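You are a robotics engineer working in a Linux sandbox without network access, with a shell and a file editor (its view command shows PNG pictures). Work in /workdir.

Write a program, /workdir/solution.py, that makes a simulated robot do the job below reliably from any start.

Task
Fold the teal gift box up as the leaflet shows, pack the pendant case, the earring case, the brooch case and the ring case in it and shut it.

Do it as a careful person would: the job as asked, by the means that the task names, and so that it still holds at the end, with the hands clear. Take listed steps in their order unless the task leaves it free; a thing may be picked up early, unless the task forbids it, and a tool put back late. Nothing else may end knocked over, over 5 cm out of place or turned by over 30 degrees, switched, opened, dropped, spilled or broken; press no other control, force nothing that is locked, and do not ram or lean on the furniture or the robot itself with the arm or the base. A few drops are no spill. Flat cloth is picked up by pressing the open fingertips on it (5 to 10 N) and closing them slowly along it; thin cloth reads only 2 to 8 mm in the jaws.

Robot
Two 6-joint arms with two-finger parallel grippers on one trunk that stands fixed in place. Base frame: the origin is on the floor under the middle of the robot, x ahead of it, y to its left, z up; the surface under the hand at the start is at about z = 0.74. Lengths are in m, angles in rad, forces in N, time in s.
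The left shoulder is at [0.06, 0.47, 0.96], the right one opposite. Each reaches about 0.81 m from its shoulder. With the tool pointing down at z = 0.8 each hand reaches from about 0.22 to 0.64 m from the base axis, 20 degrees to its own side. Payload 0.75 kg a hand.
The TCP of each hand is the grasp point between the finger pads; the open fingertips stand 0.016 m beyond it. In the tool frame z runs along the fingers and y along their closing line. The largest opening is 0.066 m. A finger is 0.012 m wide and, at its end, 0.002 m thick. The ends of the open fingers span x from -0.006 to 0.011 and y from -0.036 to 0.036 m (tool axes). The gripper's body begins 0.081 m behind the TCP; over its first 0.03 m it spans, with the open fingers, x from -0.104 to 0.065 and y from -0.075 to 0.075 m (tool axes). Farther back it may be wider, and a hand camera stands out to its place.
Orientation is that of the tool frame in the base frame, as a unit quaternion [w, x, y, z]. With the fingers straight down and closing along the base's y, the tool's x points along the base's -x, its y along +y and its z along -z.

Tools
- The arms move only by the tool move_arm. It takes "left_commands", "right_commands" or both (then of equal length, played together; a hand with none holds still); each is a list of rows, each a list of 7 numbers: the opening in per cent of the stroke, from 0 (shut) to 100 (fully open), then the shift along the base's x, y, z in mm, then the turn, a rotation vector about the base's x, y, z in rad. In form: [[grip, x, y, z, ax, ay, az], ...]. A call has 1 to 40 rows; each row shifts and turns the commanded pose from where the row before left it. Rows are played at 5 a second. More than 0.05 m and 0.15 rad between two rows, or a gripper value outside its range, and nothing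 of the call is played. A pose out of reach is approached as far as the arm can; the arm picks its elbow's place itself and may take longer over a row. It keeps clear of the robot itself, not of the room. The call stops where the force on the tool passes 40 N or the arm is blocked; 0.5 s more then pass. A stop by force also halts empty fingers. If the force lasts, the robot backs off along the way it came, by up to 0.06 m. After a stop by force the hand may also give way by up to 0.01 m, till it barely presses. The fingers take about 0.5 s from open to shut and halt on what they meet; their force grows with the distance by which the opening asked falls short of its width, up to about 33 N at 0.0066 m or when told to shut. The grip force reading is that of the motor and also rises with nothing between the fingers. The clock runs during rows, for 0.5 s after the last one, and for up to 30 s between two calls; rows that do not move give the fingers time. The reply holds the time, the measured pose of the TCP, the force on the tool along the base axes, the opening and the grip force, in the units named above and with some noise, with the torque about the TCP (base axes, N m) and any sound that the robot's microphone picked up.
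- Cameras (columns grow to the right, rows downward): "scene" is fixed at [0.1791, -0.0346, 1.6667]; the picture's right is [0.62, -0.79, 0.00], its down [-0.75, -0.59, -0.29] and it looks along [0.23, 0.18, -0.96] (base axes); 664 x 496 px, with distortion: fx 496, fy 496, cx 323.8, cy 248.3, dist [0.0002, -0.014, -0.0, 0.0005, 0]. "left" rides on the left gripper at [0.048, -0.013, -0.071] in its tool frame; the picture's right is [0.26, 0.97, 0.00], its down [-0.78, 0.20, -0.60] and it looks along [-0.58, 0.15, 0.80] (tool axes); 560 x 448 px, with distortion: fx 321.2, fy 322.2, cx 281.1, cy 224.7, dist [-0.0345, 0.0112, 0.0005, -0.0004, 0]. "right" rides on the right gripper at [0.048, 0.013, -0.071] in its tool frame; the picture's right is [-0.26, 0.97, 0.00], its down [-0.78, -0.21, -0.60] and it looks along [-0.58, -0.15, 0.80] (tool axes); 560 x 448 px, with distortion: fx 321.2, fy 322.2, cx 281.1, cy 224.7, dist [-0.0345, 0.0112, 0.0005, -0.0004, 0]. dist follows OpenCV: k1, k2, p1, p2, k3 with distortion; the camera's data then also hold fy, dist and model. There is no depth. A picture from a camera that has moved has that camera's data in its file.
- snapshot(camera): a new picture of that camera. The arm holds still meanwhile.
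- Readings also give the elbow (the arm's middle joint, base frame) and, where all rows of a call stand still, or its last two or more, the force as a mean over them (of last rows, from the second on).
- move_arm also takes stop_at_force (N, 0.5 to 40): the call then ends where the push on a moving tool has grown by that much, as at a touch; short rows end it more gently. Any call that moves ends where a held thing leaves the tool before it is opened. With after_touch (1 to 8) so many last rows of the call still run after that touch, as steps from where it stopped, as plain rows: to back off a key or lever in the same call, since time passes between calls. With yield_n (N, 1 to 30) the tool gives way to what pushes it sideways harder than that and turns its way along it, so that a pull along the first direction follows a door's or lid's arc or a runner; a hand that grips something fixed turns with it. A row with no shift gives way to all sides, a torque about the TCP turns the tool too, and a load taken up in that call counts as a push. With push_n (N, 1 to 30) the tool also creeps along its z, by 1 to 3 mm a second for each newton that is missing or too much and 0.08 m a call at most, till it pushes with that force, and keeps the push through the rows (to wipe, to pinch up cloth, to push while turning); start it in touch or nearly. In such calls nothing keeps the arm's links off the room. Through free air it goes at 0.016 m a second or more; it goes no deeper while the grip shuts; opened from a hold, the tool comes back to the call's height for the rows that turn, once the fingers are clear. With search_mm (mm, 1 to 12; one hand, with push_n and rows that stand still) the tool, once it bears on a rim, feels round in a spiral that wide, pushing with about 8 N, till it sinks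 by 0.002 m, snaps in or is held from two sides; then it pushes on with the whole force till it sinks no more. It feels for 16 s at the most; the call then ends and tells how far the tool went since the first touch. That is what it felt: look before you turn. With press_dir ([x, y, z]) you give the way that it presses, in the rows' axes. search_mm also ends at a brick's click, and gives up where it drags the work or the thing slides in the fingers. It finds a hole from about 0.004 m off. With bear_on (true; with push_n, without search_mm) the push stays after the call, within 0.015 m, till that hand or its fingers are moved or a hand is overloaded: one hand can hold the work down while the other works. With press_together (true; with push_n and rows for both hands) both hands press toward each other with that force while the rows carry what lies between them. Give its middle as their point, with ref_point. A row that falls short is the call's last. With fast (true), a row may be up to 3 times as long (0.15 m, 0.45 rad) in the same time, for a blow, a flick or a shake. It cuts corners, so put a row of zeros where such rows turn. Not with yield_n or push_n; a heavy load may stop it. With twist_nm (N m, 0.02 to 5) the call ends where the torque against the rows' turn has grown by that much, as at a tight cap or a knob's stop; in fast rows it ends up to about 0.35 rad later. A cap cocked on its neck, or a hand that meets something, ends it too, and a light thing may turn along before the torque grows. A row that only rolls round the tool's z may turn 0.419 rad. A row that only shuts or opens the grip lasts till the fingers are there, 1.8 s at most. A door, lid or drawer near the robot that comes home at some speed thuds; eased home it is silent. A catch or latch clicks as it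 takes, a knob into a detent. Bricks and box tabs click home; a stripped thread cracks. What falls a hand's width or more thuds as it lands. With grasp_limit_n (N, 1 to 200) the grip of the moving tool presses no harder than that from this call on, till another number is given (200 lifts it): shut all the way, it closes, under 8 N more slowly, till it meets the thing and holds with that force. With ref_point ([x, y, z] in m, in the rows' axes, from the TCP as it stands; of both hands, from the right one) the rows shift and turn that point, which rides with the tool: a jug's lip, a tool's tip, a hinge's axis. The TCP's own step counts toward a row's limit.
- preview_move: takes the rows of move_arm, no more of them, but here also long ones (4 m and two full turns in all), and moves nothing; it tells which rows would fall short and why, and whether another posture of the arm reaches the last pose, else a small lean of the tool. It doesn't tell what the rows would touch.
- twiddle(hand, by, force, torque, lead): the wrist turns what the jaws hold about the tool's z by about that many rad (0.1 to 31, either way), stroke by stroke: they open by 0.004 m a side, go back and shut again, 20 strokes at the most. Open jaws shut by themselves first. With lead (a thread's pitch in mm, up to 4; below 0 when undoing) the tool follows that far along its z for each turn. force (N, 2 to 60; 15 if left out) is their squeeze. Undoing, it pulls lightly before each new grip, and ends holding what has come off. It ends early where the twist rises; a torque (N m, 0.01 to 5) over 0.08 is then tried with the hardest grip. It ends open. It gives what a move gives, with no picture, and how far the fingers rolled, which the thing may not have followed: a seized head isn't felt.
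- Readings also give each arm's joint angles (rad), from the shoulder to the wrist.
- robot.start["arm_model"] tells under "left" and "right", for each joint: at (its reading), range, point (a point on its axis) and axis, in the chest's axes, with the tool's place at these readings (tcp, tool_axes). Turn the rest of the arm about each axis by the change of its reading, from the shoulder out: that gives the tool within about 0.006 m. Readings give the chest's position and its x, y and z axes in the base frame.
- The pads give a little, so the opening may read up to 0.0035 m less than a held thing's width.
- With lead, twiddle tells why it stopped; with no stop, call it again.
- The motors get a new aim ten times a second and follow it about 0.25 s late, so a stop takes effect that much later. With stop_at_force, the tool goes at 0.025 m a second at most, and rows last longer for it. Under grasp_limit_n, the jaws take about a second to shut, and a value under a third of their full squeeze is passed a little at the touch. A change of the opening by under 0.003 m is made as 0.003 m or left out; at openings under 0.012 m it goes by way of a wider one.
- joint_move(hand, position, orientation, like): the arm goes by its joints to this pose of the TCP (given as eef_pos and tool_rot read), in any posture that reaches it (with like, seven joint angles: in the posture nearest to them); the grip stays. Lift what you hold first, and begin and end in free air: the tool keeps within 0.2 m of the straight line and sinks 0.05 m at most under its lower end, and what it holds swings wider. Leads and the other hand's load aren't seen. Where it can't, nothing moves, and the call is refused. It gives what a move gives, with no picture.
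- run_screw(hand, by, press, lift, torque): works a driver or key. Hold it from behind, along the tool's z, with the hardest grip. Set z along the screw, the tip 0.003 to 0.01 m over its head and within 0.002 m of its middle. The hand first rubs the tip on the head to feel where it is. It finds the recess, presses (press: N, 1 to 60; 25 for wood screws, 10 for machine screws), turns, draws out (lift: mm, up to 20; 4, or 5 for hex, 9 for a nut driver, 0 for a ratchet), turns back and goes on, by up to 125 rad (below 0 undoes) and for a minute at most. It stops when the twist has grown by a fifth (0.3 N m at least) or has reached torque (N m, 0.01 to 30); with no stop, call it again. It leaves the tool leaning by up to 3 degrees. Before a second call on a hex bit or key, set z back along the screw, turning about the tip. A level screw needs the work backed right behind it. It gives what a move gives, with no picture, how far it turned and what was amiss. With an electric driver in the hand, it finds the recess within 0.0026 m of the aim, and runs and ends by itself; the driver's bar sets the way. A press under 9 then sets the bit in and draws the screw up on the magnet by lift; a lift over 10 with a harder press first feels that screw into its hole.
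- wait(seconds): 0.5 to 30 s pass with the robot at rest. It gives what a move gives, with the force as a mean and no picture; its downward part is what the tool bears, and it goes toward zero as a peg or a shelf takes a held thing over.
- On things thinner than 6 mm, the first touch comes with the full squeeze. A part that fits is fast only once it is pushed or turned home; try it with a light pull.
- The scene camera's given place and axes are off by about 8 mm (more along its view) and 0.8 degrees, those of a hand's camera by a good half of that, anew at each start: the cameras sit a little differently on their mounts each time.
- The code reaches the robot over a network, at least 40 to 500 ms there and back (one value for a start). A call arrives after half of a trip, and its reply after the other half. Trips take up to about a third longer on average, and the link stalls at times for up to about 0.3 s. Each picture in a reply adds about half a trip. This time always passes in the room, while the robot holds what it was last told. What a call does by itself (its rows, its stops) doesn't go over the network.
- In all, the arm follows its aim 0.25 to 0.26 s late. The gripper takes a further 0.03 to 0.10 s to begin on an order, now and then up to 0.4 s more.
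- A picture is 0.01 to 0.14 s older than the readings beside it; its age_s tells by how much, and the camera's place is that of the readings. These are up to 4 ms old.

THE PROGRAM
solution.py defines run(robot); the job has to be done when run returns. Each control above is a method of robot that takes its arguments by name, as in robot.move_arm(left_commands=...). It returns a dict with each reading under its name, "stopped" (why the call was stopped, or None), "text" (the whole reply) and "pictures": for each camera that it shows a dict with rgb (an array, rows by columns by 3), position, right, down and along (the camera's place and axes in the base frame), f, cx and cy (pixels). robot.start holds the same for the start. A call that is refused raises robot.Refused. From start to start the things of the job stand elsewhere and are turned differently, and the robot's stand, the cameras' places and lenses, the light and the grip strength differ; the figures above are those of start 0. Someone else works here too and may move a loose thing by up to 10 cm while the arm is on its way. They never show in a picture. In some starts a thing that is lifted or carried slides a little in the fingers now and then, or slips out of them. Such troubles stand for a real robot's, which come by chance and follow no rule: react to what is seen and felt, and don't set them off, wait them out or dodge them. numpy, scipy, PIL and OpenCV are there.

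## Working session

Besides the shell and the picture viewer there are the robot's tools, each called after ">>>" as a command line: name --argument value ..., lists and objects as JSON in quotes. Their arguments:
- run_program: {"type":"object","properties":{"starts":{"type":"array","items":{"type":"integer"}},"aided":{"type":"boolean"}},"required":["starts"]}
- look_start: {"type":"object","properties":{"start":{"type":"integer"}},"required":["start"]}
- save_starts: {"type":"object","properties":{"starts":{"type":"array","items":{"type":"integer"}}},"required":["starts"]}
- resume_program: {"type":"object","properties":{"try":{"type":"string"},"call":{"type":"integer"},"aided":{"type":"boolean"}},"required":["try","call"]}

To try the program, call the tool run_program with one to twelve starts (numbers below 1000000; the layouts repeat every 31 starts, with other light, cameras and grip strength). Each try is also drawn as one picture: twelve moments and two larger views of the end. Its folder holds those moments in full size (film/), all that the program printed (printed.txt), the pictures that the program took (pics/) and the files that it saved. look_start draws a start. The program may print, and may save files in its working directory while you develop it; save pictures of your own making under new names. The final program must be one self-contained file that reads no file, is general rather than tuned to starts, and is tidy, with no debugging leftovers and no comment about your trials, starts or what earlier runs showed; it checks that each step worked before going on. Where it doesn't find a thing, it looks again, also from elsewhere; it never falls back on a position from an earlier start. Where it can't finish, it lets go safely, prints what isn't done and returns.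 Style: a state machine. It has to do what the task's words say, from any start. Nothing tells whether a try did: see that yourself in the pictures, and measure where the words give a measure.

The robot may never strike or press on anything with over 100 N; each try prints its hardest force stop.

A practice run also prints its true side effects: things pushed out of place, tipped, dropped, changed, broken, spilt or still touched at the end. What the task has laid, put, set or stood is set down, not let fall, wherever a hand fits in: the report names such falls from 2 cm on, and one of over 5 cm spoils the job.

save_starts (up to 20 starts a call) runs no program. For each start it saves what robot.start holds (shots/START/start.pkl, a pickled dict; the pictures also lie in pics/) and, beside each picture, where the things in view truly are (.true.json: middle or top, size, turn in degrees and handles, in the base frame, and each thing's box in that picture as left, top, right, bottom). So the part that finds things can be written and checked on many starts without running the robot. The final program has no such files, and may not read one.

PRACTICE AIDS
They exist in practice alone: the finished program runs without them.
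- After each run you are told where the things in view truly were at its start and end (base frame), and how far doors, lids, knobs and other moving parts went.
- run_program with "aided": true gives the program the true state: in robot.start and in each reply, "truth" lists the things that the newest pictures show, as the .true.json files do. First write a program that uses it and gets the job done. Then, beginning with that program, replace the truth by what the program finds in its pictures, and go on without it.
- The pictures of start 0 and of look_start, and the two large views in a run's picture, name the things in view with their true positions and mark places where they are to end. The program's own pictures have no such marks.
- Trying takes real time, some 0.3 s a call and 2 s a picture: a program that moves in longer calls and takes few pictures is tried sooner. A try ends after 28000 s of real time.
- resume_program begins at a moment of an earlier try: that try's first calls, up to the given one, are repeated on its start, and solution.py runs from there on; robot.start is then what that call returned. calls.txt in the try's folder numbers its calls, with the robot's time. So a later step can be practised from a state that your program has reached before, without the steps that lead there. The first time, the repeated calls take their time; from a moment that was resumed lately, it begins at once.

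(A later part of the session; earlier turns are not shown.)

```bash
    """Before touching the box: see from close by that it lies where it was."""
    belief, before = rig.belief, rig.belief.box()
    belief.loosen("place", [1.5 * MM, 1.5 * MM, 0.005])
    if take_in(belief, rig.picture(side), searches=()) is None and take_in(belief, rig.picture("scene")) is None:
        raise Trouble("the box is not to be seen")
    distance, angle = gap(before, belief.box())
    if distance > 0.015 or angle > 6 * DEG:
        raise Trouble("the box has moved")


def survey(rig, side, count):
    """Pictures of the blank from postures as unlike as can be, which show the arm's own errors."""
    views = view_poses(rig, side, rig.belief.box()[:3, 3], (0.22, 0.30))
    taken, chosen = [rig.hands[side].q], []
    for _ in range(min(count, len(views))):
        pose, q = max(views, key=lambda view: min(np.linalg.norm((view[1] - q) * (2, 2, 2, 1, 1.5, 0.6)) for q in taken))
        taken.append(q)
        chosen.append((pose, q))
    while chosen:
        pose, _ = chosen.pop(int(np.argmin([abs(q - rig.hands[side].q).max() for _, q in chosen])))
        make_way(rig, side, pose)
        rig.travel(side, pose, STROKE, margin=0.04)
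        yield rig.picture(side)


def overlook(rig):
    """With the hands out of the way, see the box and what stands around it from above. Returns the picture."""
    park(rig, *SIDES)
    picture = rig.picture("scene")
    if take_in(rig.belief, picture) is not None:
        rig.room.see(rig.belief, picture)
    return picture


# ---------------------------------------------------------------- touching the box

def on_box(rig, keys):
    box = rig.belief.box()
    return [Key(box @ key.pose, key.opening, box[:3, :3] @ key.push) for key in keys]


def shut_on(keys):
    return [key._replace(opening=0.0) for key in keys]


def follow(rig, side, keys, speed=0.05, **options):
    """Play keys that are given in the box frame."""
    stopped = rig.move(side, *on_box(rig, keys), speed=speed, **options)
    if stopped:
        raise Trouble(f"the {side} hand was stopped: {stopped}")


def follow_held(rig, side, keys, speed):
    """Play keys while the other hand, which bears on the box, pushes against them."""
    track, holder = rig.track(side, on_box(rig, keys), speed), rig.hands[OTHER[side]]
    stopped = rig.play({side: track,
                        holder.side: [(holder.goal, 0.0, (-0.6, -0.6, 0) * push + holder.push * EZ) for *_, push in track]})
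    if stopped:
        raise Trouble(f"the {side} hand was stopped: {stopped}")


def reach_for(rig, side, stroke):
    """Bring a hand to the start of a stroke and look from there. Returns the keys for the box as it is seen."""
    rig.travel(side, rig.belief.box() @ stroke.keys[0].pose, stroke.keys[0].opening)
    confirm(rig, side)
    return stroke.make(rig.belief.angles())


def press(rig, side, hold, force, look=True):
    """Put the shut fingers on the box and bear down on it."""
    def over(height):
        return rig.within_reach(side, shifted(rig.belief.box() @ hold.poses[0], height * EZ))

    if look:
        make_way(rig, side, over(0))
        rig.travel(side, over(0.04), STROKE)
        confirm(rig, side)
    rig.travel(side, over(0.04), 0.0)
    rig.move(side, over(0.008))
    follow(rig, side, [hold.keys[0], hold.keys[0]._replace(push=-force * EZ)], 0.03)
    rig.belief.loosen("place", [2 * MM, 2 * MM, 0.01])


def unpress(rig, side):
    rig.move(side, rig.aim(side), rig.within_reach(side, shifted(rig.aim(side), 0.05 * EZ)))
    rig.belief.loosen("place", [2 * MM, 2 * MM, 0.01])


def haul(rig, way):
    """Slide the box through these places: by a standing wall if it has one, else under the pressing fingers."""
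    belief = rig.belief
    while way:
        angles, boxes = belief.angles(), placed([belief["place"], *way])
        walls = standing_walls(angles)
        grips = [grip for wall in walls
                 for grip in choices(partial(wall_keys, wall), angles, [wall, *ROLL], u=millimetres(0, -30, 30),
                                     pitch=degrees(0, -25, 25, -45, 45), flip=FLIPS)]
        options = []
        for grip, side in product(grips or holds_on(product([0], (0, -45, 45), [3]), [angles]), SIDES):
            ease, chain = grip.ease(rig, side, boxes), rig.hands[side].chain
            steady = np.r_[True, abs(np.diff(chain.joints(boxes @ grip.poses[-1]), axis=0)).max(axis=1) < 1]
            span = np.cumprod(np.isfinite(ease) & steady).sum()
            options.append((span, ease[:span].min(initial=1), side, grip))
        span, _, side, grip = max(options, key=lambda option: option[:2])
        if span < 2:
            raise Trouble("no hand can slide the box")
        make_way(rig, side, *(boxes[:span] @ grip.poses[-1]))
        if grips:
            keys = reach_for(rig, side, grip)
            follow(rig, side, keys)
            if rig.grip(side, 0.0, grasp_limit_n=15) < 0.5 * MM:
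                raise Trouble("the fingers missed the wall")
            rig.move(side, *[shifted(box @ keys[-1].pose, MM * EZ) for box in boxes[1:span]], speed=0.06)
            rig.grip(side, FORK, grasp_limit_n=200)
            rig.back_off(side, 0.04)
        else:
            press(rig, side, grip, 6.0)
            rig.move(side, *[Key(box @ grip.poses[0], 0.0, -6 * EZ) for box in boxes[1:span]], speed=0.05)
            unpress(rig, side)
        belief.guess("place", way[span - 2], [5 * MM, 5 * MM, 0.05])
        examine(rig, [], side)
        distance, angle = gap(belief.box(), boxes[span - 1])
        way = way[span - 1:] if distance < 0.025 and angle < 12 * DEG else []
E
cat > src/g_steps.py <<'E'


# ---------------------------------------------------------------- folding

HOLD = 15.0                                # how hard the other hand bears on the blank, in N
PITCHES = degrees(0, -15, 15, -30, 30, cost=0.006)
# For each kind of panel: how far it is swept, and the least angle at which it has to rest afterwards.
BENDS = {"side": (158, 70), "ear": (160, 68), "front": (95, 25), "wing": (172, 83), "flap": (127, 42), "back": (91, 18)}


def kind_of(crease):
    return crease.split()[-1]


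def set_after(angle):
    """The angle that a crease springs back to after it was bent this far."""
    return max(0.0, 0.6 * (angle - 14 * DEG))


def holding(strokes, xs, ys, z=3):
    """The holds on a grid of spots (in mm) that stay clear of the card while these strokes fold it."""
    return holds_on(product(xs, ys, [z]), [key.angles for key in strokes[0].keys]) if strokes else []


def expect(belief, **angles):
    for name, angle in angles.items():
        belief.guess(name, angle, 8 * DEG)


def lifting(crease, angles):
    flat = [name for name in PANELS if angles.get(name, 0.0) < 7 * DEG]
    shift = 35 if kind_of(crease) == "side" else 15
    strokes = choices(partial(lift_keys, crease), angles, flat, u=millimetres(0, -shift, shift),
                      pitch=degrees(0, -15, 15, -30, 30, cost=0.01), flip=FLIPS)
    return Task(f"lift the {crease}", ["top", "inner"] if crease == "inner" else [crease], strokes, [], lift)


def lift(rig, plan):
    side = plan.side
    make_way(rig, side, rig.belief.box() @ plan.stroke.poses[0])
    keys = reach_for(rig, side, plan.stroke)
    follow(rig, side, keys[1:5], 0.025)
    rig.grip(side, 0.0, grasp_limit_n=12)
    follow(rig, side, shut_on(keys[5:-3]), 0.025)
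    rig.hands[side].opening = rig.hands[side].width
    follow(rig, side, keys[-3:], 0.04, grasp_limit_n=200)
    rig.belief.loosen("place", [6 * MM, 6 * MM, 0.03])
    expect(rig.belief, **{plan.task.creases[0]: 15 * DEG})


def sweeping(creases, angles):
    crease, kind = creases[0], kind_of(creases[0])
    shift, away = 30 if kind in ("side", "front") else 15, np.sign(PANELS[crease].axis[1])
    strokes = choices(partial(sweep_keys, creases, BENDS[kind][0] * DEG), angles, creases,
                      u=millimetres(0, -shift, shift), lean=degrees(22, 32, best=28), pitch=PITCHES, flip=FLIPS)
    spots = {"side": (away * np.array([50, 30, 10]), (0, -40, 40)), "front": ((0, -25, 25), (10, 40)),
             "wing": (away * np.array([50, 10]), (150, 180, 210)), "flap": ((0, -30, 30), (120, 140))}[kind]
    return Task(f"fold the {crease} up", list(creases), strokes, [holding(strokes, *spots)], sweep)


def sweep(rig, plan):
    side, crease = plan.side, plan.task.creases[0]
    press(rig, OTHER[side], plan.holds[0], HOLD)
    keys = reach_for(rig, side, plan.stroke)
    rest = set_after(keys[-1].angles[crease] - 8 * DEG)
    follow(rig, side, keys[1:2])
    rig.settle(side)
    follow_held(rig, side, keys[2:], 0.04)
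    follow_held(rig, side, [key._replace(push=NO_PUSH) for key in keys[:1:-1] if key.angles[crease] > rest - 15 * DEG], 0.08)
    rig.back_off(side, 0.045)
    unpress(rig, OTHER[side])
    expect(rig.belief, **{crease: rest})
    for name in borne_by([crease]):
        rig.belief.loosen(name, 5 * DEG)


def twisting(ear, angles):
    strokes = choices(partial(ear_keys, ear), angles, [ear, PANELS[ear].parent], pitch=degrees(0, -15, 15), flip=FLIPS)
    holds = holding(strokes, (0, -40, 40), -PANELS[ear].axis[0] * np.array([0, 40, 85]))
    return Task(f"fold the {ear} in", [ear], strokes, [holds], partial(bend, ear, 80 * DEG, 12.0, HOLD))


def crimping(angles):
    strokes = choices(crimp_keys, angles, ROLL, u=millimetres(0, -30, 30), pitch=PITCHES, flip=FLIPS)
    return Task("crease the inner wall", list(ROLL), strokes, [holding(strokes, (0, -35, 35), (45, 90))],
                partial(bend, "inner", 38 * DEG, 200.0, HOLD))


def raising(angles):
    wings = ["left wing", "right wing"]
    strokes = choices(back_keys, angles, wings, wing=dict.fromkeys(wings, 0.0), along=millimetres(155, 170, best=170),
                      lean=degrees(0, 15), share={0.3: 0.05, 0.5: 0.0}, flip=FLIPS)
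    return Task("raise the back wall", ["back", "lid"], strokes, [holding(strokes, (0, -60, 60), [-63], 44)],
                partial(bend, "back", 34 * DEG, 8.0, 22.0))


def bend(crease, rest, squeeze, force, rig, plan):
    """Take a panel by its faces, carry it through the stroke and back to where its crease will rest, and let go."""
    side = plan.side
    press(rig, OTHER[side], plan.holds[0], force)
    keys = reach_for(rig, side, plan.stroke)
    follow(rig, side, keys[:2])
    if rig.grip(side, 0.0, grasp_limit_n=squeeze) > 7 * MM:
        raise Trouble(f"the fingers did not close on the {crease}")
    follow(rig, side, shut_on(keys[2:]), 0.06)
    follow(rig, side, shut_on(key for key in keys[::-1] if key.angles[crease] > rest), 0.08)
    rig.grip(side, keys[0].opening, grasp_limit_n=200)
    rig.back_off(side, 0.04)
    unpress(rig, OTHER[side])
    expect(rig.belief, **{crease: rest})
    for name in hinged_on(crease):
        rig.belief.loosen(name, 3 * DEG)


def rolling(angles):
    ears = ["left front ear", "right front ear"]
    strokes = choices(roll_keys, angles, [*ROLL, *ears], u=millimetres(0, -15, 15, -30, 30), lean=degrees(32, best=32),
                      pitch=degrees(0, -15, 15, cost=0.008), flip=FLIPS)
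    on_top = holds_on(product((-74, 74), [-63], [46.5]), [strokes[0].keys[-1].angles]) if strokes else []
    return Task("fold the inner wall down", list(ROLL), strokes, [holding(strokes, (0, -25, 25), [48]), on_top], roll)


def roll(rig, plan):
    """Roll the front over its ears and pinch it; then press on its top and ease the pinch till the tabs click home."""
    side, other = plan.side, OTHER[plan.side]
    press(rig, other, plan.holds[0], 18.0)
    keys = reach_for(rig, side, plan.stroke)
    rig.sounds = ""
    follow_held(rig, side, keys[1:], 0.04)
    rig.move(side, Key(rig.aim(side), 0.0))
    if rig.grip(side, 0.0) < 12 * MM:
        unpress(rig, other)
        expect(rig.belief, front=SQUARE, top=58 * DEG, inner=122 * DEG)
        press(rig, other, plan.holds[1], 26.0, look=False)
        for squeeze in (9, 6, 3, 1):
            if rig.sounds.count("click") < 2:
                rig.grip(side, 0.0, grasp_limit_n=squeeze)
                rig.wait(1.0)
    rig.grip(side, FORK, grasp_limit_n=200)
    rig.back_off(side, 0.05)
    unpress(rig, other)
    expect(rig.belief, **dict(zip(ROLL, np.multiply((89, 81, 99) if "click" in rig.sounds else (53, 30, 68), DEG))))
    for name in ("left side", "right side", "left front ear", "right front ear"):
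        rig.belief.guess(name, (88 if "click" in rig.sounds else 80) * DEG, 4 * DEG)


def step_for(crease, angles):
    """What has to be done next to a crease, as a maker of that task; None if it is folded."""
    kind, angle = kind_of(crease), angles[crease]
    if angle < BENDS[kind][1] * DEG:
        if kind == "ear":
            return partial(twisting, crease, angles)
        if kind == "back":
            return partial(raising, angles)
        creases = ROLL if kind == "front" else (crease,)
        if sum(angles[name] for name in creases) < 6 * DEG:
            return partial(lifting, creases[-1], angles)
        return partial(sweeping, creases, angles)
    if kind == "front" and not is_latched(angles):
        return partial(crimping if angles["inner"] < 22 * DEG else rolling, angles)
    return None


FOLDS = [("left side", "right side"), ("left front ear", "right front ear", "left back ear", "right back ear"),
         ("front",), ("left wing", "right wing", "flap"), ("back",)]


def folding_steps(angles):
    """The steps that are open in the first stage of the folding that is not done."""
    for stage in FOLDS:
        steps = [step for step in (step_for(crease, angles) for crease in stage) if step]
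        if steps:
            return steps
    return []


# ---------------------------------------------------------------- packing

def spot_cases(rig, picture, names, reach=0.14, least=0.8):
    """Look for cases near where they were last seen, and note where they are. Returns the names of those found."""
    belief, room, found = rig.belief, rig.room, []
    for name in names:
        last = place_of(belief.box() @ belief.packed[name]) if name in belief.packed else room.cases.get(name)
        place, score = find_case(belief, picture, name, *(((0.4, -0.05), 0.36) if last is None else (last, reach)))
        if score > (0.88 if last is None else least):
            period = SQUARE if CASES[name][0] == CASES[name][1] else np.pi
            place[2] -= 0 if last is None else period * np.round((place[2] - last[2]) / period)
            in_box = inverse(belief.box()) @ placed(place)
            belief.packed.pop(name, None)
            if lies_inside(name, in_box):
                belief.packed[name] = in_box
            else:
                room.cases[name] = place
            found.append(name)
    room.measure()
    return found


def locate(rig, name):
    """Find a case, and note where the other loose ones lie."""
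    loose = [other for other in CASES if other not in rig.belief.packed or other == name]
    if name in spot_cases(rig, overlook(rig), loose):
        return
    for near in (rig.room.cases.get(name, (0.42, -0.14)), rig.belief["place"]):
        for picture in views_of(rig, np.r_[near[:2], TABLE_Z], ("right", "left"), (0, 25)):
            rig.belief.packed.pop(name, None)
            rig.room.cases[name] = np.r_[near[:2], 0.0]
            if name in spot_cases(rig, picture, [name], 0.2):
                return
    raise Trouble(f"the {name} is not to be seen")


def packing(rig, name):
    belief, angles, case = rig.belief, rig.belief.angles(), placed(rig.room.cases[name])
    packed = [case_points(other, at) for other, at in belief.packed.items()]
    in_box = np.concatenate([card_points(angles, CREASES), *packed])
    around = np.concatenate([carry(belief.box(), in_box)] + [
        case_points(other, placed(at)) for other, at in rig.room.cases.items() if other not in (name, *belief.packed)])
    turns = np.arange(4) * SQUARE if CASES[name][0] == CASES[name][1] else (0, np.pi)
    slots = [frame(turn(yaw * EZ), (x * (CASES[name][0] + 7 * MM), y, 0))
             for x, y, yaw in product((-1, 1), (-22 * MM, 25 * MM), turns)]
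    slots = [slot for slot in slots if all(cdist(case_points(name, slot), points).min() > 4 * MM for points in packed)]
    strokes = []
    for axis, (pitch, cost), flip in product((0, 1), degrees(0, -15, 15, -28, 28, -40, 40).items(), FLIPS):
        grasp = grasp_key(name, axis, pitch, flip)
        pose, opening = case @ grasp.pose, min(grasp.opening + 6 * MM, STROKE)
        if rig.room.hand_fits(hand_corners(pose, 0)[:8 * len(PALM)]) and clearance(pose, opening, around, around) > 0:
            sides = [side for side in SIDES if rig.hands[side].chain.room(rig.solve(side, pose)) > 0.1]
            strokes += [Stroke(partial(setting_keys, slot, grasp), angles, cost, sides) for slot in slots if sides
                        and clearance(slot @ grasp.pose, grasp.opening, in_box, in_box) > -0.5 * MM]
    return Task(f"pack the {name}", [], strokes, [], partial(pack, name))


def pack(name, rig, plan):
    side, belief, (slot, grasp) = plan.side, rig.belief, plan.stroke.make.args
    before, wide = rig.room.cases[name], min(grasp.opening + 8 * MM, STROKE)

    def over_case(height):
        return rig.within_reach(side, shifted(placed(rig.room.cases[name]) @ grasp.pose, height * EZ))

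    park(rig, OTHER[side])
    rig.travel(side, over_case(0.06), STROKE)
    if not spot_cases(rig, rig.picture(side), [name], 0.02, 0.55) or abs(rig.room.cases[name][2] - before[2]) > 0.3:
        raise Trouble(f"the {name} has moved")
    rig.move(side, Key(over_case(0.022), wide))
    rig.settle(side)
    rig.move(side, over_case(0), speed=0.04)
    if abs(rig.grip(side, 0.0) - grasp.opening + 7.5 * MM) > 4.5 * MM:
        raise Trouble(f"the fingers missed the {name}")
    try:
        keys = shut_on(plan.stroke.keys)
        rig.travel(side, rig.within_reach(side, belief.box() @ keys[0].pose), margin=0.018)
        confirm(rig, side)
        follow(rig, side, keys[:1])
        rig.settle(side)
        follow(rig, side, keys[1:] + [keys[-1]._replace(push=-3 * EZ)], 0.04)
    except Trouble:
        if rig.hands[side].width > grasp.opening / 2:
            rig.travel(side, over_case(0), margin=0.018)
        raise
    rig.move(side, Key(rig.aim(side), 0.0))
    rig.grip(side, grasp.opening)
    follow(rig, side, plan.stroke.keys[::-1])
    belief.packed[name] = slot
    check_packed(rig, side)


def check_packed(rig, side):
    """See each case that should be in the box; one that does not show there counts as loose again."""
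    unseen = set(rig.belief.packed)
    for picture in views_of(rig, rig.belief.box()[:3, 3], (side, OTHER[side]), (0, 25)):
        if take_in(rig.belief, picture) is not None:
            unseen -= set(spot_cases(rig, picture, sorted(unseen), 0.03, 0.55))
        if not unseen:
            return
    for name in unseen:
        del rig.belief.packed[name]


# ---------------------------------------------------------------- shutting

def shutting(angles):
    strokes = choices(lid_keys, angles, COVER, u=millimetres(0), lean=degrees(28, best=28), pitch=PITCHES, flip=FLIPS)
    fronts = choices(front_keys, angles, PANELS, u=millimetres(0), lean=degrees(38, 46, best=40), pitch=PITCHES,
                     flip=FLIPS)
    return Task("shut the lid", ["lid", "back", "flap"], strokes, [fronts], shut)


def shut(rig, plan):
    """One hand brings the lid over; the other holds the box meanwhile, then folds the flap in behind the front wall."""
    belief, side, front, hold = rig.belief, plan.side, OTHER[plan.side], plan.holds[0]
    press(rig, front, hold, 22.0)
    keys = plan.stroke.make(belief.angles())
    rig.travel(side, belief.box() @ keys[0].pose, keys[0].opening)
    follow(rig, side, keys[1:-2])
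    follow(rig, front, [Key(shifted(hold.poses[0], np.array(way) * MM), 0.0) for way in (0, (0, -8, 8), (0, -40, 35))])
    follow(rig, side, keys[-2:], 0.04)
    box, last = belief.box(), keys[-1]
    for name, angle, spread in (("back", SQUARE, 1), ("lid", last.angles["lid"], 4), ("flap", belief.angle("flap"), 4),
                                ("left back ear", SQUARE, 1), ("right back ear", SQUARE, 1)):
        belief.guess(name, angle, spread * DEG)
    belief.loosen("place", [4 * MM, 4 * MM, 0.02])
    take_in(belief, rig.picture(front), searches=[(0.0, 0.0)])
    angles = belief.angles()
    back, lid, flap = (angles[name] for name in COVER)

    def on_flap(lid_angle, flap_angle):
        return tuck_keys([(back, lid_angle, flap_angle)], *hold.make.args, angles)[0]

    def on_lid(angle, down, forward):
        key = lowered(last, angle + last.angles["lid"] - lid, np.array([0, -forward, -down]))
        return Key(box @ key.pose, key.opening, box[:3, :3] @ key.push)

    def together(key, angle, down):
        rig.move_both({front: on_box(rig, [key]), side: [on_lid(angle, down, key.push[1])]}, 0.025)

    key, out = on_flap(lid, flap), panel_frames(np.eye(4), angles)["flap"][:3, :3] @ -EZ
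    follow(rig, front, [Key(shifted(key.pose, way), 0.0) for way in (0.012 * out - 0.02 * EY, 0.006 * out)], 0.06)
    rig.settle(front)
    for i, stage in enumerate(np.linspace((lid, flap), (lid + 3 * DEG, 118 * DEG), 6)):
        key = on_flap(*stage)
        together(key, *((lid, 4) if i < 2 else (lid - 1.5 * DEG, 0)))
    drop = carry(key.pose, TIP)[2] - 48 * MM
    key = key._replace(pose=shifted(key.pose, (0, -0.15 * drop, -drop)), push=key.push - 1.5 * EZ)
    together(key, lid + 0.4 * DEG * drop / MM - 2 * DEG, 0)
    together(key, 80 * DEG, 6)
    together(Key(shifted(key.pose, (0, -0.014, 0.003)), 0.0), 81 * DEG, 8)
    follow(rig, front, [Key(shifted(key.pose, (0, -0.05, 0.035)), 0.0)])
    rig.move(side, on_lid(88 * DEG, 12, 3), on_lid(93 * DEG, 15, 3), speed=0.02)
    rig.move(side, rig.aim(side), shifted(rig.aim(side), box[:3, :3] @ (0, 0.003, 0.008)), speed=0.02)
    rig.back_off(side, 0.05)
    belief.loosen("place", [4 * MM, 4 * MM, 0.02])
    expect(belief, back=88 * DEG, lid=93 * DEG, flap=87 * DEG)


def is_shut(angles):
    return angles["back"] > 80 * DEG and angles["back"] + angles["lid"] > 175 * DEG
E
cat > src/h_job.py <<'E'


# ---------------------------------------------------------------- the job

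class Job:
    """The state machine. Each state is a method that returns the next one."""

    TRIES, SETBACKS = 5, 14                    # how often one step is tried, and how many troubles are borne in all

    def __init__(self, robot):
        self.rig = Rig(robot)
        self.plan, self.hauls, self.tries, self.troubles = None, 0, Counter(), []
        self.calibrated = False

    def run(self):
        state = self.find
        while state:
            try:
                state = state()
            except (Trouble, self.rig.robot.Refused) as trouble:
                self.troubles.append(str(trouble))
                if state == self.give_up:
                    break
                state = self.recover if len(self.troubles) < self.SETBACKS else self.give_up
        self.report()

    def find(self):
        """Find the flat blank, and learn from looking at it how the arms and the cameras truly stand."""
        rig, belief = self.rig, self.rig.belief
        pictures = [rig.picture(camera, None if self.troubles else rig.robot.start) for camera in (*SIDES, "scene")]
        for picture in pictures[:2]:
            belief.fit_tips(picture)
            rig.anchor(picture.camera)
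        belief.guess("place", find_blank(belief, pictures), [0.02, 0.02, 0.06])
        if not any([belief.fit_box(picture) for picture in pictures]):
            raise Trouble("the blank is not to be seen")
        rig.room.see(belief, pictures[2])
        spot_cases(rig, pictures[2], CASES)
        pictures = [picture for side in SIDES[::-1] for picture in survey(rig, side, 5)
                    if take_in(belief, picture) is not None]
        if len(pictures) < 6:
            raise Trouble("the blank does not show well enough")
        for picture in pictures:
            rig.room.see(belief, picture)
        spot_cases(rig, overlook(rig), CASES)
        self.calibrated = True
        return self.choose

    def open_steps(self):
        """The makers of the tasks that may come next."""
        rig, angles = self.rig, self.rig.belief.angles()
        steps = folding_steps(angles)
        loose = [name for name in CASES if name not in rig.belief.packed]
        if steps or is_shut(angles):
            return steps
        if loose:
            locate(rig, loose[0])
            return self.open_steps() if loose[0] in rig.belief.packed else [partial(packing, rig, loose[0])]
        return [partial(shutting, angles)]

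    def choose(self):
        """Pick the next step and the way to do it; slide the box first if the arms cannot do it where it lies."""
        steps = self.open_steps()
        if not steps:
            return self.finish
        content = 0.05 if self.hauls == 0 else -1.0
        self.plan, way = plan_any(self.rig, steps, content)
        if way:
            overlook(self.rig)
            self.plan, way = plan_any(self.rig, steps, content)
        if not way:
            return self.perform
        self.hauls += 1
        if self.hauls > self.TRIES:
            raise Trouble("the box cannot be brought into reach")
        haul(self.rig, way)
        return self.choose

    def perform(self):
        task, self.hauls = self.plan.task, 0
        self.tries[task.name] += 1
        if self.tries[task.name] > self.TRIES:
            self.troubles.append(f"it did not work to {task.name}")
            return self.give_up
        task.perform(self.rig, self.plan)
        return self.check

    def check(self):
        """See what the step has done to the creases; the next choice goes by that."""
        if self.plan.task.creases:
            examine(self.rig, self.plan.task.creases, self.plan.side)
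        return self.choose

    def let_go(self):
        rig = self.rig
        for side, hand in rig.hands.items():
            rig.anchor(side)
            if gap(rig.aim(side), parking(side))[0] > 0.02:
                holds = hand.opening < hand.width - MM
                rig.grip(side, min(hand.width + 0.012, STROKE) if holds else hand.opening, grasp_limit_n=200)
                rig.back_off(side, 0.04)
        park(rig, *SIDES)

    def recover(self):
        """Get the hands clear and see afresh how things stand."""
        self.let_go()
        if not self.calibrated:
            return self.find
        self.rig.belief.loosen("place", [8 * MM, 8 * MM, 0.05])
        overlook(self.rig)
        examine(self.rig, self.plan.task.creases if self.plan else [])
        return self.choose

    def finish(self):
        park(self.rig, *SIDES)

    def give_up(self):
        self.let_go()

    def report(self):
        angles = self.rig.belief.angles()
        undone = ["folding the box"] * bool(folding_steps(angles))
        undone += [f"packing the {name}" for name in CASES if name not in self.rig.belief.packed]
        undone += ["shutting the lid"] * (not is_shut(angles))
        print(f"Not done: {', '.join(undone)} ({self.troubles[-1]})." if undone else "The box is folded, packed and shut.")


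def run(robot):
    Job(robot).run()
E
sed -i 's/^from collections import namedtuple/from collections import Counter, namedtuple/' src/a_geom.py
python3 - <<'E'
p='/workdir/src/b_vision.py'; s=open(p).read()
s=s.replace('''from the teal in some pictures, and how well it fits (0 to 1)."""''','''from the teal in some pictures."""''').replace("    return best[1], best[0]\n","    return best[1]\n")
open(p,'w').write(s)
E
cp dev.py dev1.py
cat > dev.py <<'E'


# ======================================================= dev harness
import pickle, os, time, traceback
np.set_printoptions(precision=1, suppress=True, linewidth=220)
RESUME = None; STOP = None; SPLIT = (); PICS = True
def say(*a):
    open('log.txt', 'a').write(' '.join(str(x) for x in a) + '\n')
SHORT = {'left side': 'Ls', 'right side': 'Rs', 'left front ear': 'LF', 'right front ear': 'RF', 'left back ear': 'LB', 'right back ear': 'RB',
         'front': 'fr', 'top': 'top', 'inner': 'in', 'back': 'bk', 'lid': 'lid', 'left wing': 'Lw', 'right wing': 'Rw', 'flap': 'flap'}
THEIRS = {'front': 'front wall', 'top': 'wall top', 'inner': 'inner wall', 'back': 'back wall', 'flap': 'lid flap', 'left wing': 'left lid wing', 'right wing': 'right lid wing'}
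class Recorder:
    def __init__(s, robot):
        s.r = robot; s.start = robot.start; s.Refused = robot.Refused; s.n = 0; s.calls = []; s.truth = {}; s.fresh = set(); s.note(robot.start); s.last = robot.start
    def note(s, r):
        if r.get('truth'):
            t = r['truth']; t = t['things'] if isinstance(t, dict) else t
            s.fresh = {x['name'] for x in t}
            for x in t: s.truth[x['name']] = x
    def __getattr__(s, name):
        f = getattr(s.r, name)
        def call(**kw):
            s.n += 1
            r = f(**kw); s.note(r)
            if 'clock' in r: s.last = r
            ex = [l for l in r['text'].split('\n') if not l.startswith(('stops so far', 'clock', 'left_', 'right_', 'chest', 'left joints', 'right joints'))]
            if name != 'snapshot' and (r.get('stopped') or ex): say('   !', s.n, name, r.get('stopped') or '', ex)
            s.calls.append((s.n, name, kw, {k: v for k, v in r.items() if k not in ('pictures', 'text')}))
            return r
        return call
JOB = []
def tang(k):
    R = JOB[0].rig.robot; n = 'teal gift box ' + THEIRS.get(k, k); t = R.truth.get(n)
    return '%.0f%s' % (t['now'], '' if n in R.fresh else '?') if t else '-'
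def focus():
    P = JOB[0].plan
    if not P or not P.task.creases: return []
    c = P.task.creases
    return ['front', 'top', 'inner', 'left side', 'right side', 'left front ear'] if 'top' in c else ['back', 'lid', 'flap', 'left wing', 'right wing'] if 'lid' in c else c
def tstate():
    R = JOB[0].rig.robot; b = R.truth.get('teal gift box')
    return ('T %.0f %.0f %.0f y%.0f t%s ' % (*np.array(b['centre']) * 1000, b['yaw'], b['tilt']) if b else '') + ' '.join('%s %s' % (SHORT[k], tang(k)) for k in focus()) if b else ''
def st(rig, side, tag=''):
    h = rig.hands[side]; inv = inverse(rig.belief.box())
    p = carry(inv @ rig.pose(side), TIP) * 1000; a = carry(inv @ rig.aim(side), TIP) * 1000
    say('%3d   %s %s' % (rig.robot.n, tag, side[0]), p.round().astype(int), 'miss', p - a, 'F', (inv[:3, :3] @ h.force).round().astype(int), 'w %.1f' % (h.width * 1000), '|', tstate())
def overlay(B, p, name):
    im = np.ascontiguousarray(p.rgb[..., ::-1].clip(0, 255).astype(np.uint8))
    px, ac, _ = B.box_edges(p, B.hidden(p, B.camera(p), 7))
    if len(px):
        off, ok = p.falling_edges(p.teal, px, ac, np.full(len(px), 2.5), 4)
        for u, o, k in zip(px, off, ok): cv2.circle(im, tuple(np.round(u * 16).astype(int)), 14, (0, 255, 255) if k and abs(o) < 1.3 else (0, 0, 255), -1, shift=4)
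    cv2.imwrite(name + '.jpg', im)
SCANS = []
_scan = Belief.scan
def scan(self, p, c):
    r = _scan(self, p, c); SCANS.append(' '.join('%s %.0f(%.0f)' % (SHORT[k], a / DEG, l) for k, (a, l) in r.items())); return r
Belief.scan = scan
_take_in = take_in
def take_in(B, p, creases=(), **k):
    SCANS.clear(); r = _take_in(B, p, creases, **k); R = JOB[0].rig.robot
    if PICS: overlay(B, p, 'o%03d' % R.n)
    off = [(SHORT[k], round(B.angle(k) / DEG), tang(k)) for k in SHORT if tang(k) != '-' and tang(k)[-1] != '?' and abs(float(tang(k)) - B.angle(k) / DEG) > 6]
    say('%3d  look' % R.n, p.camera[0], 'ok' if r is not None else 'FAIL', '%d/%d %.2f' % B.quality, 'B %.0f %.0f y%.1f' % tuple(B['place'] * (1000, 1000, 1 / DEG)), ' '.join('%s %.0f' % (SHORT[k], B.angle(k) / DEG) for k in creases), SCANS or '', '|', tstate(), 'OFF %s' % off if off else ''); return r
_find_case = find_case
def find_case(B, p, name, near, reach):
    pl, sc = _find_case(B, p, name, near, reach); R = JOB[0].rig.robot; t = R.truth.get(name)
    say('%3d  case' % R.n, p.camera[0], name[:4], '%.2f' % sc, None if pl is None else pl * (1000, 1000, 1 / DEG), t and (t['centre'], t['yaw'], t['tilt'])); return pl, sc
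def splitting(f, tag):
    def g(rig, side, keys, *a, **k):
        keys = list(keys); P = JOB[0].plan; n = 2 if P and any(s in P.task.name for s in SPLIT) else 999
        for i in range(0, len(keys), n):
            try: f(rig, side, keys[i:i + n], *a, **k)
            finally:
                A = keys[i:i + n][-1].angles
                st(rig, side, tag + (' ' + str([round(A[c] / DEG) for c in P.task.creases]) if A and P else ''))
    return g
follow = splitting(follow, 'f'); follow_held = splitting(follow_held, 'h')
_grip = Rig.grip
def grip(rig, side, *a, **k):
    r = _grip(rig, side, *a, **k); st(rig, side, 'grip %s' % k.get('grasp_limit_n', '')); return r
Rig.grip = grip
_both = Rig.move_both
def move_both(rig, w, speed):
    r = _both(rig, w, speed); st(rig, list(w)[0], 'both'); return r
Rig.move_both = move_both
_plan_any = plan_any
def plan_any(rig, makers, content):
    t = time.process_time(); P, way = _plan_any(rig, makers, content)
    num = lambda m: [round(float(a), 3) for a in m.args if isinstance(a, (int, float))]
    say('%3d PLAN %.0fs' % (rig.robot.n, time.process_time() - t), P.task.name, P.side, '%.2f' % P.score, num(P.stroke.make), [(np.round(h.poses[0][:3, 3] * 1000).astype(int).tolist(), num(h.make)) for h in P.holds], len(way) or '', way[-1] * (1000, 1000, 1 / DEG) if way else ''); return P, way
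def checkpoint(job):
    rig = job.rig; B = rig.belief
    pickle.dump(dict(n=rig.robot.n, mean=B.mean, cov=B.cov, packed=B.packed, hands={s: {k: v for k, v in vars(h).items() if k != 'chain'} for s, h in rig.hands.items()}, truth=rig.robot.truth, bare=np.packbits(rig.room.bare), cases=rig.room.cases, hauls=job.hauls), open('ck_%d.pkl' % rig.robot.n, 'wb'))
def restore(job, path):
    rig = job.rig; c = pickle.load(open(path, 'rb')); rig.robot.n = c['n']; B = rig.belief; B.mean, B.cov, B.packed = c['mean'], c['cov'], c['packed']
    for s, h in rig.hands.items(): vars(h).update(c['hands'][s])
    rig.robot.truth = {**c['truth'], **rig.robot.truth}; rig.room.bare = np.unpackbits(c['bare'])[:len(rig.room.bare)] > 0; rig.room.cases = c['cases']; rig.room.measure(); job.hauls = c['hauls']; job.calibrated = True
class Halt(Exception): pass
class DevJob(Job):
    def find(self):
        if RESUME and not self.calibrated: restore(self, RESUME); return self.choose
        return Job.find(self)
    def choose(self):
        checkpoint(self); say('%3d == choose t=%.0f' % (self.rig.robot.n, self.rig.robot.last.get('clock', 0))); return Job.choose(self)
    def perform(self):
        if STOP and STOP(self): raise Halt(self.plan.task.name)
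        return Job.perform(self)
    def recover(self):
        say('%3d TROUBLE' % self.rig.robot.n, self.troubles[-1]); return Job.recover(self)
    def give_up(self):
        say('%3d GIVE UP' % self.rig.robot.n, self.troubles[-1]); return Job.give_up(self)
def run(robot):
    job = DevJob(Recorder(robot)); JOB[:] = [job]
    try: job.run()
    except Halt as e: say('halt before', e)
    except Exception: say(traceback.format_exc()); print(traceback.format_exc()[-600:])
    say('END', job.rig.robot.n, dict((k, v) for k, v in job.tries.items() if v > 1), job.troubles, ' '.join('%s %s' % (v, tang(k)) for k, v in SHORT.items()))
    pickle.dump(job.rig.robot.calls, open('calls.pkl', 'wb'))
E
cat > dry.py <<'E'
# dry run of solution.py: the arms follow perfectly, pictures teach nothing after the first
import sys, os, lib, numpy as np, pickle
def dry(i):
    S = lib.start(i); TR = lib.truth(i)
    G = {}; exec(compile(open('/workdir/solution.py').read(), 'solution.py', 'exec'), G)
    os.makedirs('/tmp/dry/%d' % i, exist_ok=True); os.chdir('/tmp/dry/%d' % i); open('log.txt', 'w')
    class Robot:
        Refused = RuntimeError; start = S; rows = 0
        def reply(s, **k):
            r = dict(S); r.update(stopped=None, text='clock', clock=s.rows / 5, heard='click click')
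            for side, h in G['JOB'][0].rig.hands.items():
                q = h.goal if h.goal is not None else h.q; P = h.chain.pose(q); x, y, z, w = G['Rotation'].from_matrix(P[:3, :3]).as_quat()
                job = G['JOB'][0]; least = 0.003
                if job.plan and 'pack' in job.plan.task.name and job.hauls == 0 and side == job.plan.side: least = job.plan.stroke.make.args[1].opening - 0.007
                r[side + '_eef_pos'] = P[:3, 3]; r[side + '_tool_rot'] = [w, x, y, z]; r[side + '_joint angles'] = np.insert(q, 2, 0); r[side + '_gripper_width'] = h.opening or least
            return r
        def move_arm(s, **k):
            for c in ('left_commands', 'right_commands'):
                for row in k.get(c, []):
                    if np.linalg.norm(row[1:4]) > 50 or np.linalg.norm(row[4:]) > 0.15 or not np.isfinite(row).all(): raise RuntimeError('row too long %s' % row)
            s.rows += max(len(k.get(c, [])) for c in ('left_commands', 'right_commands')); return s.reply()
        def __getattr__(s, n): return lambda **k: s.reply()
    def take_in(B, p, creases=(), **k):
        if 'side' in ''.join(creases) and B.angle(creases[0]) > 1: B.guess(creases[0], 1.38, 0.02)
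        return list(creases)
    def find_case(B, p, name, near, reach):
        if name in B.packed: return G['place_of'](B.box() @ B.packed[name]), 1.0
        t = TR.get(name)
        if t is None: return G['_find_case'](B, p, name, near, reach)
        return np.r_[t['centre'][:2], t['yaw'] * np.pi / 180], 1.0
    see = G['Room'].see; seen = []
    def see2(room, B, p):
        if not seen:
            rig = G['JOB'][0].rig
            for c in ('left', 'right', 'scene'): see(room, B, rig.picture(c, S))
            room.bare |= (room.cells[:, 0] < 0.36) & (room.cells[:, 1] > 0.1) & (room.cells[:, 1] < 0.4)
            room.measure(); seen.append(1)
    G['Room'].see = see2; G['take_in'] = take_in; G['find_case'] = find_case; G['RESUME'] = None; G['STOP'] = None
    r = Robot(); G['run'](r); return open('log.txt').read()
if __name__ == '__main__':
    for i in sys.argv[1:]:
        print(dry(int(i)))
E
echo > x0.py; ./mk.sh x0.py; time python3 dry.py 14 | grep -vE "^ *[0-9]+   |   !|== choose" | cut -c1-190
```

```text
The box is folded, packed and shut.
 29 PLAN 0s lift the left side left 0.40 [0.0, 0.0, 1.0] []  
 37 PLAN 1s fold the left side up left 0.23 [2.758, 0.0, 0.559, 0.524, 1.0] [([51, -44, 19], [0.349, 5.236, 1.571])]  
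 53 PLAN 0s lift the right side left 0.11 [0.0, 0.0, -1.0] []  
 61 PLAN 1s fold the right side up right 0.28 [2.758, 0.03, 0.559, 0.262, -1.0] [([-46, 40, 19], [0.0, 0.0, 0.0])]  
 76 PLAN 1s fold the right front ear in right 0.21 [-0.262, -1.0] [([0, 89, 19], [0.0, 0.0, 1.571])]  
 94 PLAN 1s fold the left back ear in left 0.33 [0.0, -1.0] [([39, -89, 19], [0.349, 4.712, 1.571])]  
111 PLAN 2s fold the right back ear in left 0.31 [0.0, -1.0] [([-36, -85, 19], [0.0, 0.0, 0.0])] 5 [310.5  82.2  -5.1]
113 PLAN 2s fold the right back ear in left 0.31 [0.0, -1.0] [([-36, -85, 19], [0.0, 0.0, 0.0])] 5 [310.5  82.2  -5.1]
122 PLAN 1s fold the right back ear in left 0.40 [0.0, -1.0] [([-36, -85, 19], [0.0, 0.0, 0.0])]  
139 PLAN 1s fold the left front ear in right 0.30 [-0.262, 1.0] [([4, 85, 19], [0.0, 0.0, 0.0])] 4 [370.5  82.2  14.9]
141 PLAN 1s fold the left front ear in right 0.30 [-0.262, 1.0] [([4, 85, 19], [0.0, 0.0, 0.0])] 4 [370.5  82.2  14.9]
150 PLAN 0s fold the left front ear in right 0.37 [-0.262, 1.0] [([4, 85, 19], [0.0, 0.0, 0.0])]  
167 PLAN 0s lift the inner left 0.27 [0.015, 0.0, -1.0] [] 3 [325.5 127.2 -15.1]
169 PLAN 0s lift the inner left 0.27 [0.015, 0.0, -1.0] [] 3 [325.5 127.2 -15.1]
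178 PLAN 0s lift the inner left 0.36 [0.015, 0.0, -1.0] []  
186 PLAN 1s fold the front up right 0.31 [1.658, -0.03, 0.559, -0.262, -1.0] [([-25, 44, 19], [0.0, 0.0, 1.571])]  
201 PLAN 1s crease the inner wall right 0.05 [0.0, 0.262, -1.0] [([4, 92, 18], [0.349, 0.524, 0.0])] 6 [340.5  37.2   4.9]
203 PLAN 1s crease the inner wall right 0.05 [0.0, 0.262, -1.0] [([4, 92, 18], [0.349, 0.524, 0.0])] 6 [340.5  37.2   4.9]
212 PLAN 1s crease the inner wall right 0.15 [0.0, 0.262, -1.0] [([4, 92, 18], [0.349, 0.524, 0.0])]  
228 PLAN 1s fold the inner wall down right 0.06 [-0.03, 0.559, -0.262, -1.0] [([-28, 45, 19], [0.349, 3.665, 4.712]), ([-71, -62, 65], [0.349, 3.665, 3.142])]  
251 PLAN 0s lift the right wing left 0.31 [0.015, 0.0, 1.0] []  
260 PLAN 1s lift the flap left 0.36 [0.015, 0.0, 1.0] []  
268 PLAN 2s fold the flap up left 0.20 [2.217, 0.0, 0.559, 0.0, 1.0] [([25, 113, 17], [0.698, 4.189, 1.571])]  
283 PLAN 6s lift the left wing left 0.35 [-0.015, 0.0, -1.0] [] 1 [355.5  22.2  -5.1]
285 PLAN 6s lift the left wing left 0.35 [-0.015, 0.0, -1.0] [] 1 [355.5  22.2  -5.1]
294 PLAN 0s lift the left wing left 0.39 [-0.015, 0.0, -1.0] []  
303 PLAN 9s fold the right wing up left 0.24 [3.002, 0.0, 0.559, 0.0, 1.0] [([-54, 151, 19], [0.349, 3.142, 1.571])] 7 [460.5  37.2  64.9]
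305 PLAN 9s fold the right wing up left 0.24 [3.002, 0.0, 0.559, 0.0, 1.0] [([-54, 151, 19], [0.349, 3.142, 1.571])] 7 [460.5  37.2  64.9]
314 PLAN 1s fold the left wing up right 0.32 [3.002, -0.015, 0.384, -0.262, -1.0] [([54, 210, 19], [0.0, 0.0, 0.0])]  
329 PLAN 1s fold the right wing up left 0.31 [3.002, 0.0, 0.559, 0.0, 1.0] [([-49, 183, 21], [0.349, 4.189, 3.142])]  
344 PLAN 2s raise the back wall left 0.23 [0.17, 0.0, 0.5, -1.0] [([62, -67, 59], [0.349, 5.236, 0.0])] 8 [340.5  82.2 -15.1]
346 PLAN 2s raise the back wall left 0.23 [0.17, 0.0, 0.5, -1.0] [([62, -67, 59], [0.349, 5.236, 0.0])] 8 [340.5  82.2 -15.1]
355 PLAN 0s raise the back wall left 0.37 [0.17, 0.0, 0.5, -1.0] [([62, -67, 59], [0.349, 5.236, 0.0])]  
375 PLAN 0s pack the pendant case right 0.26 [] []  
390 PLAN 0s pack the earring case right 0.21 [] []  
405 PLAN 0s pack the brooch case right 0.19 [] []  
420 PLAN 0s pack the ring case right 0.16 [] []  
433 PLAN 0s shut the lid left 0.36 [0.0, 0.489, 0.0, 1.0] [([8, -72, 58], [0.0, 0.663, 0.262, 1.0])]  
END 461 {} [] Ls - Rs - LF - RF - LB - RB - fr - top - in - bk - lid - Lw - Rw - flap -

real	1m4.280s
user	1m4.435s
sys	0m0.473s
```

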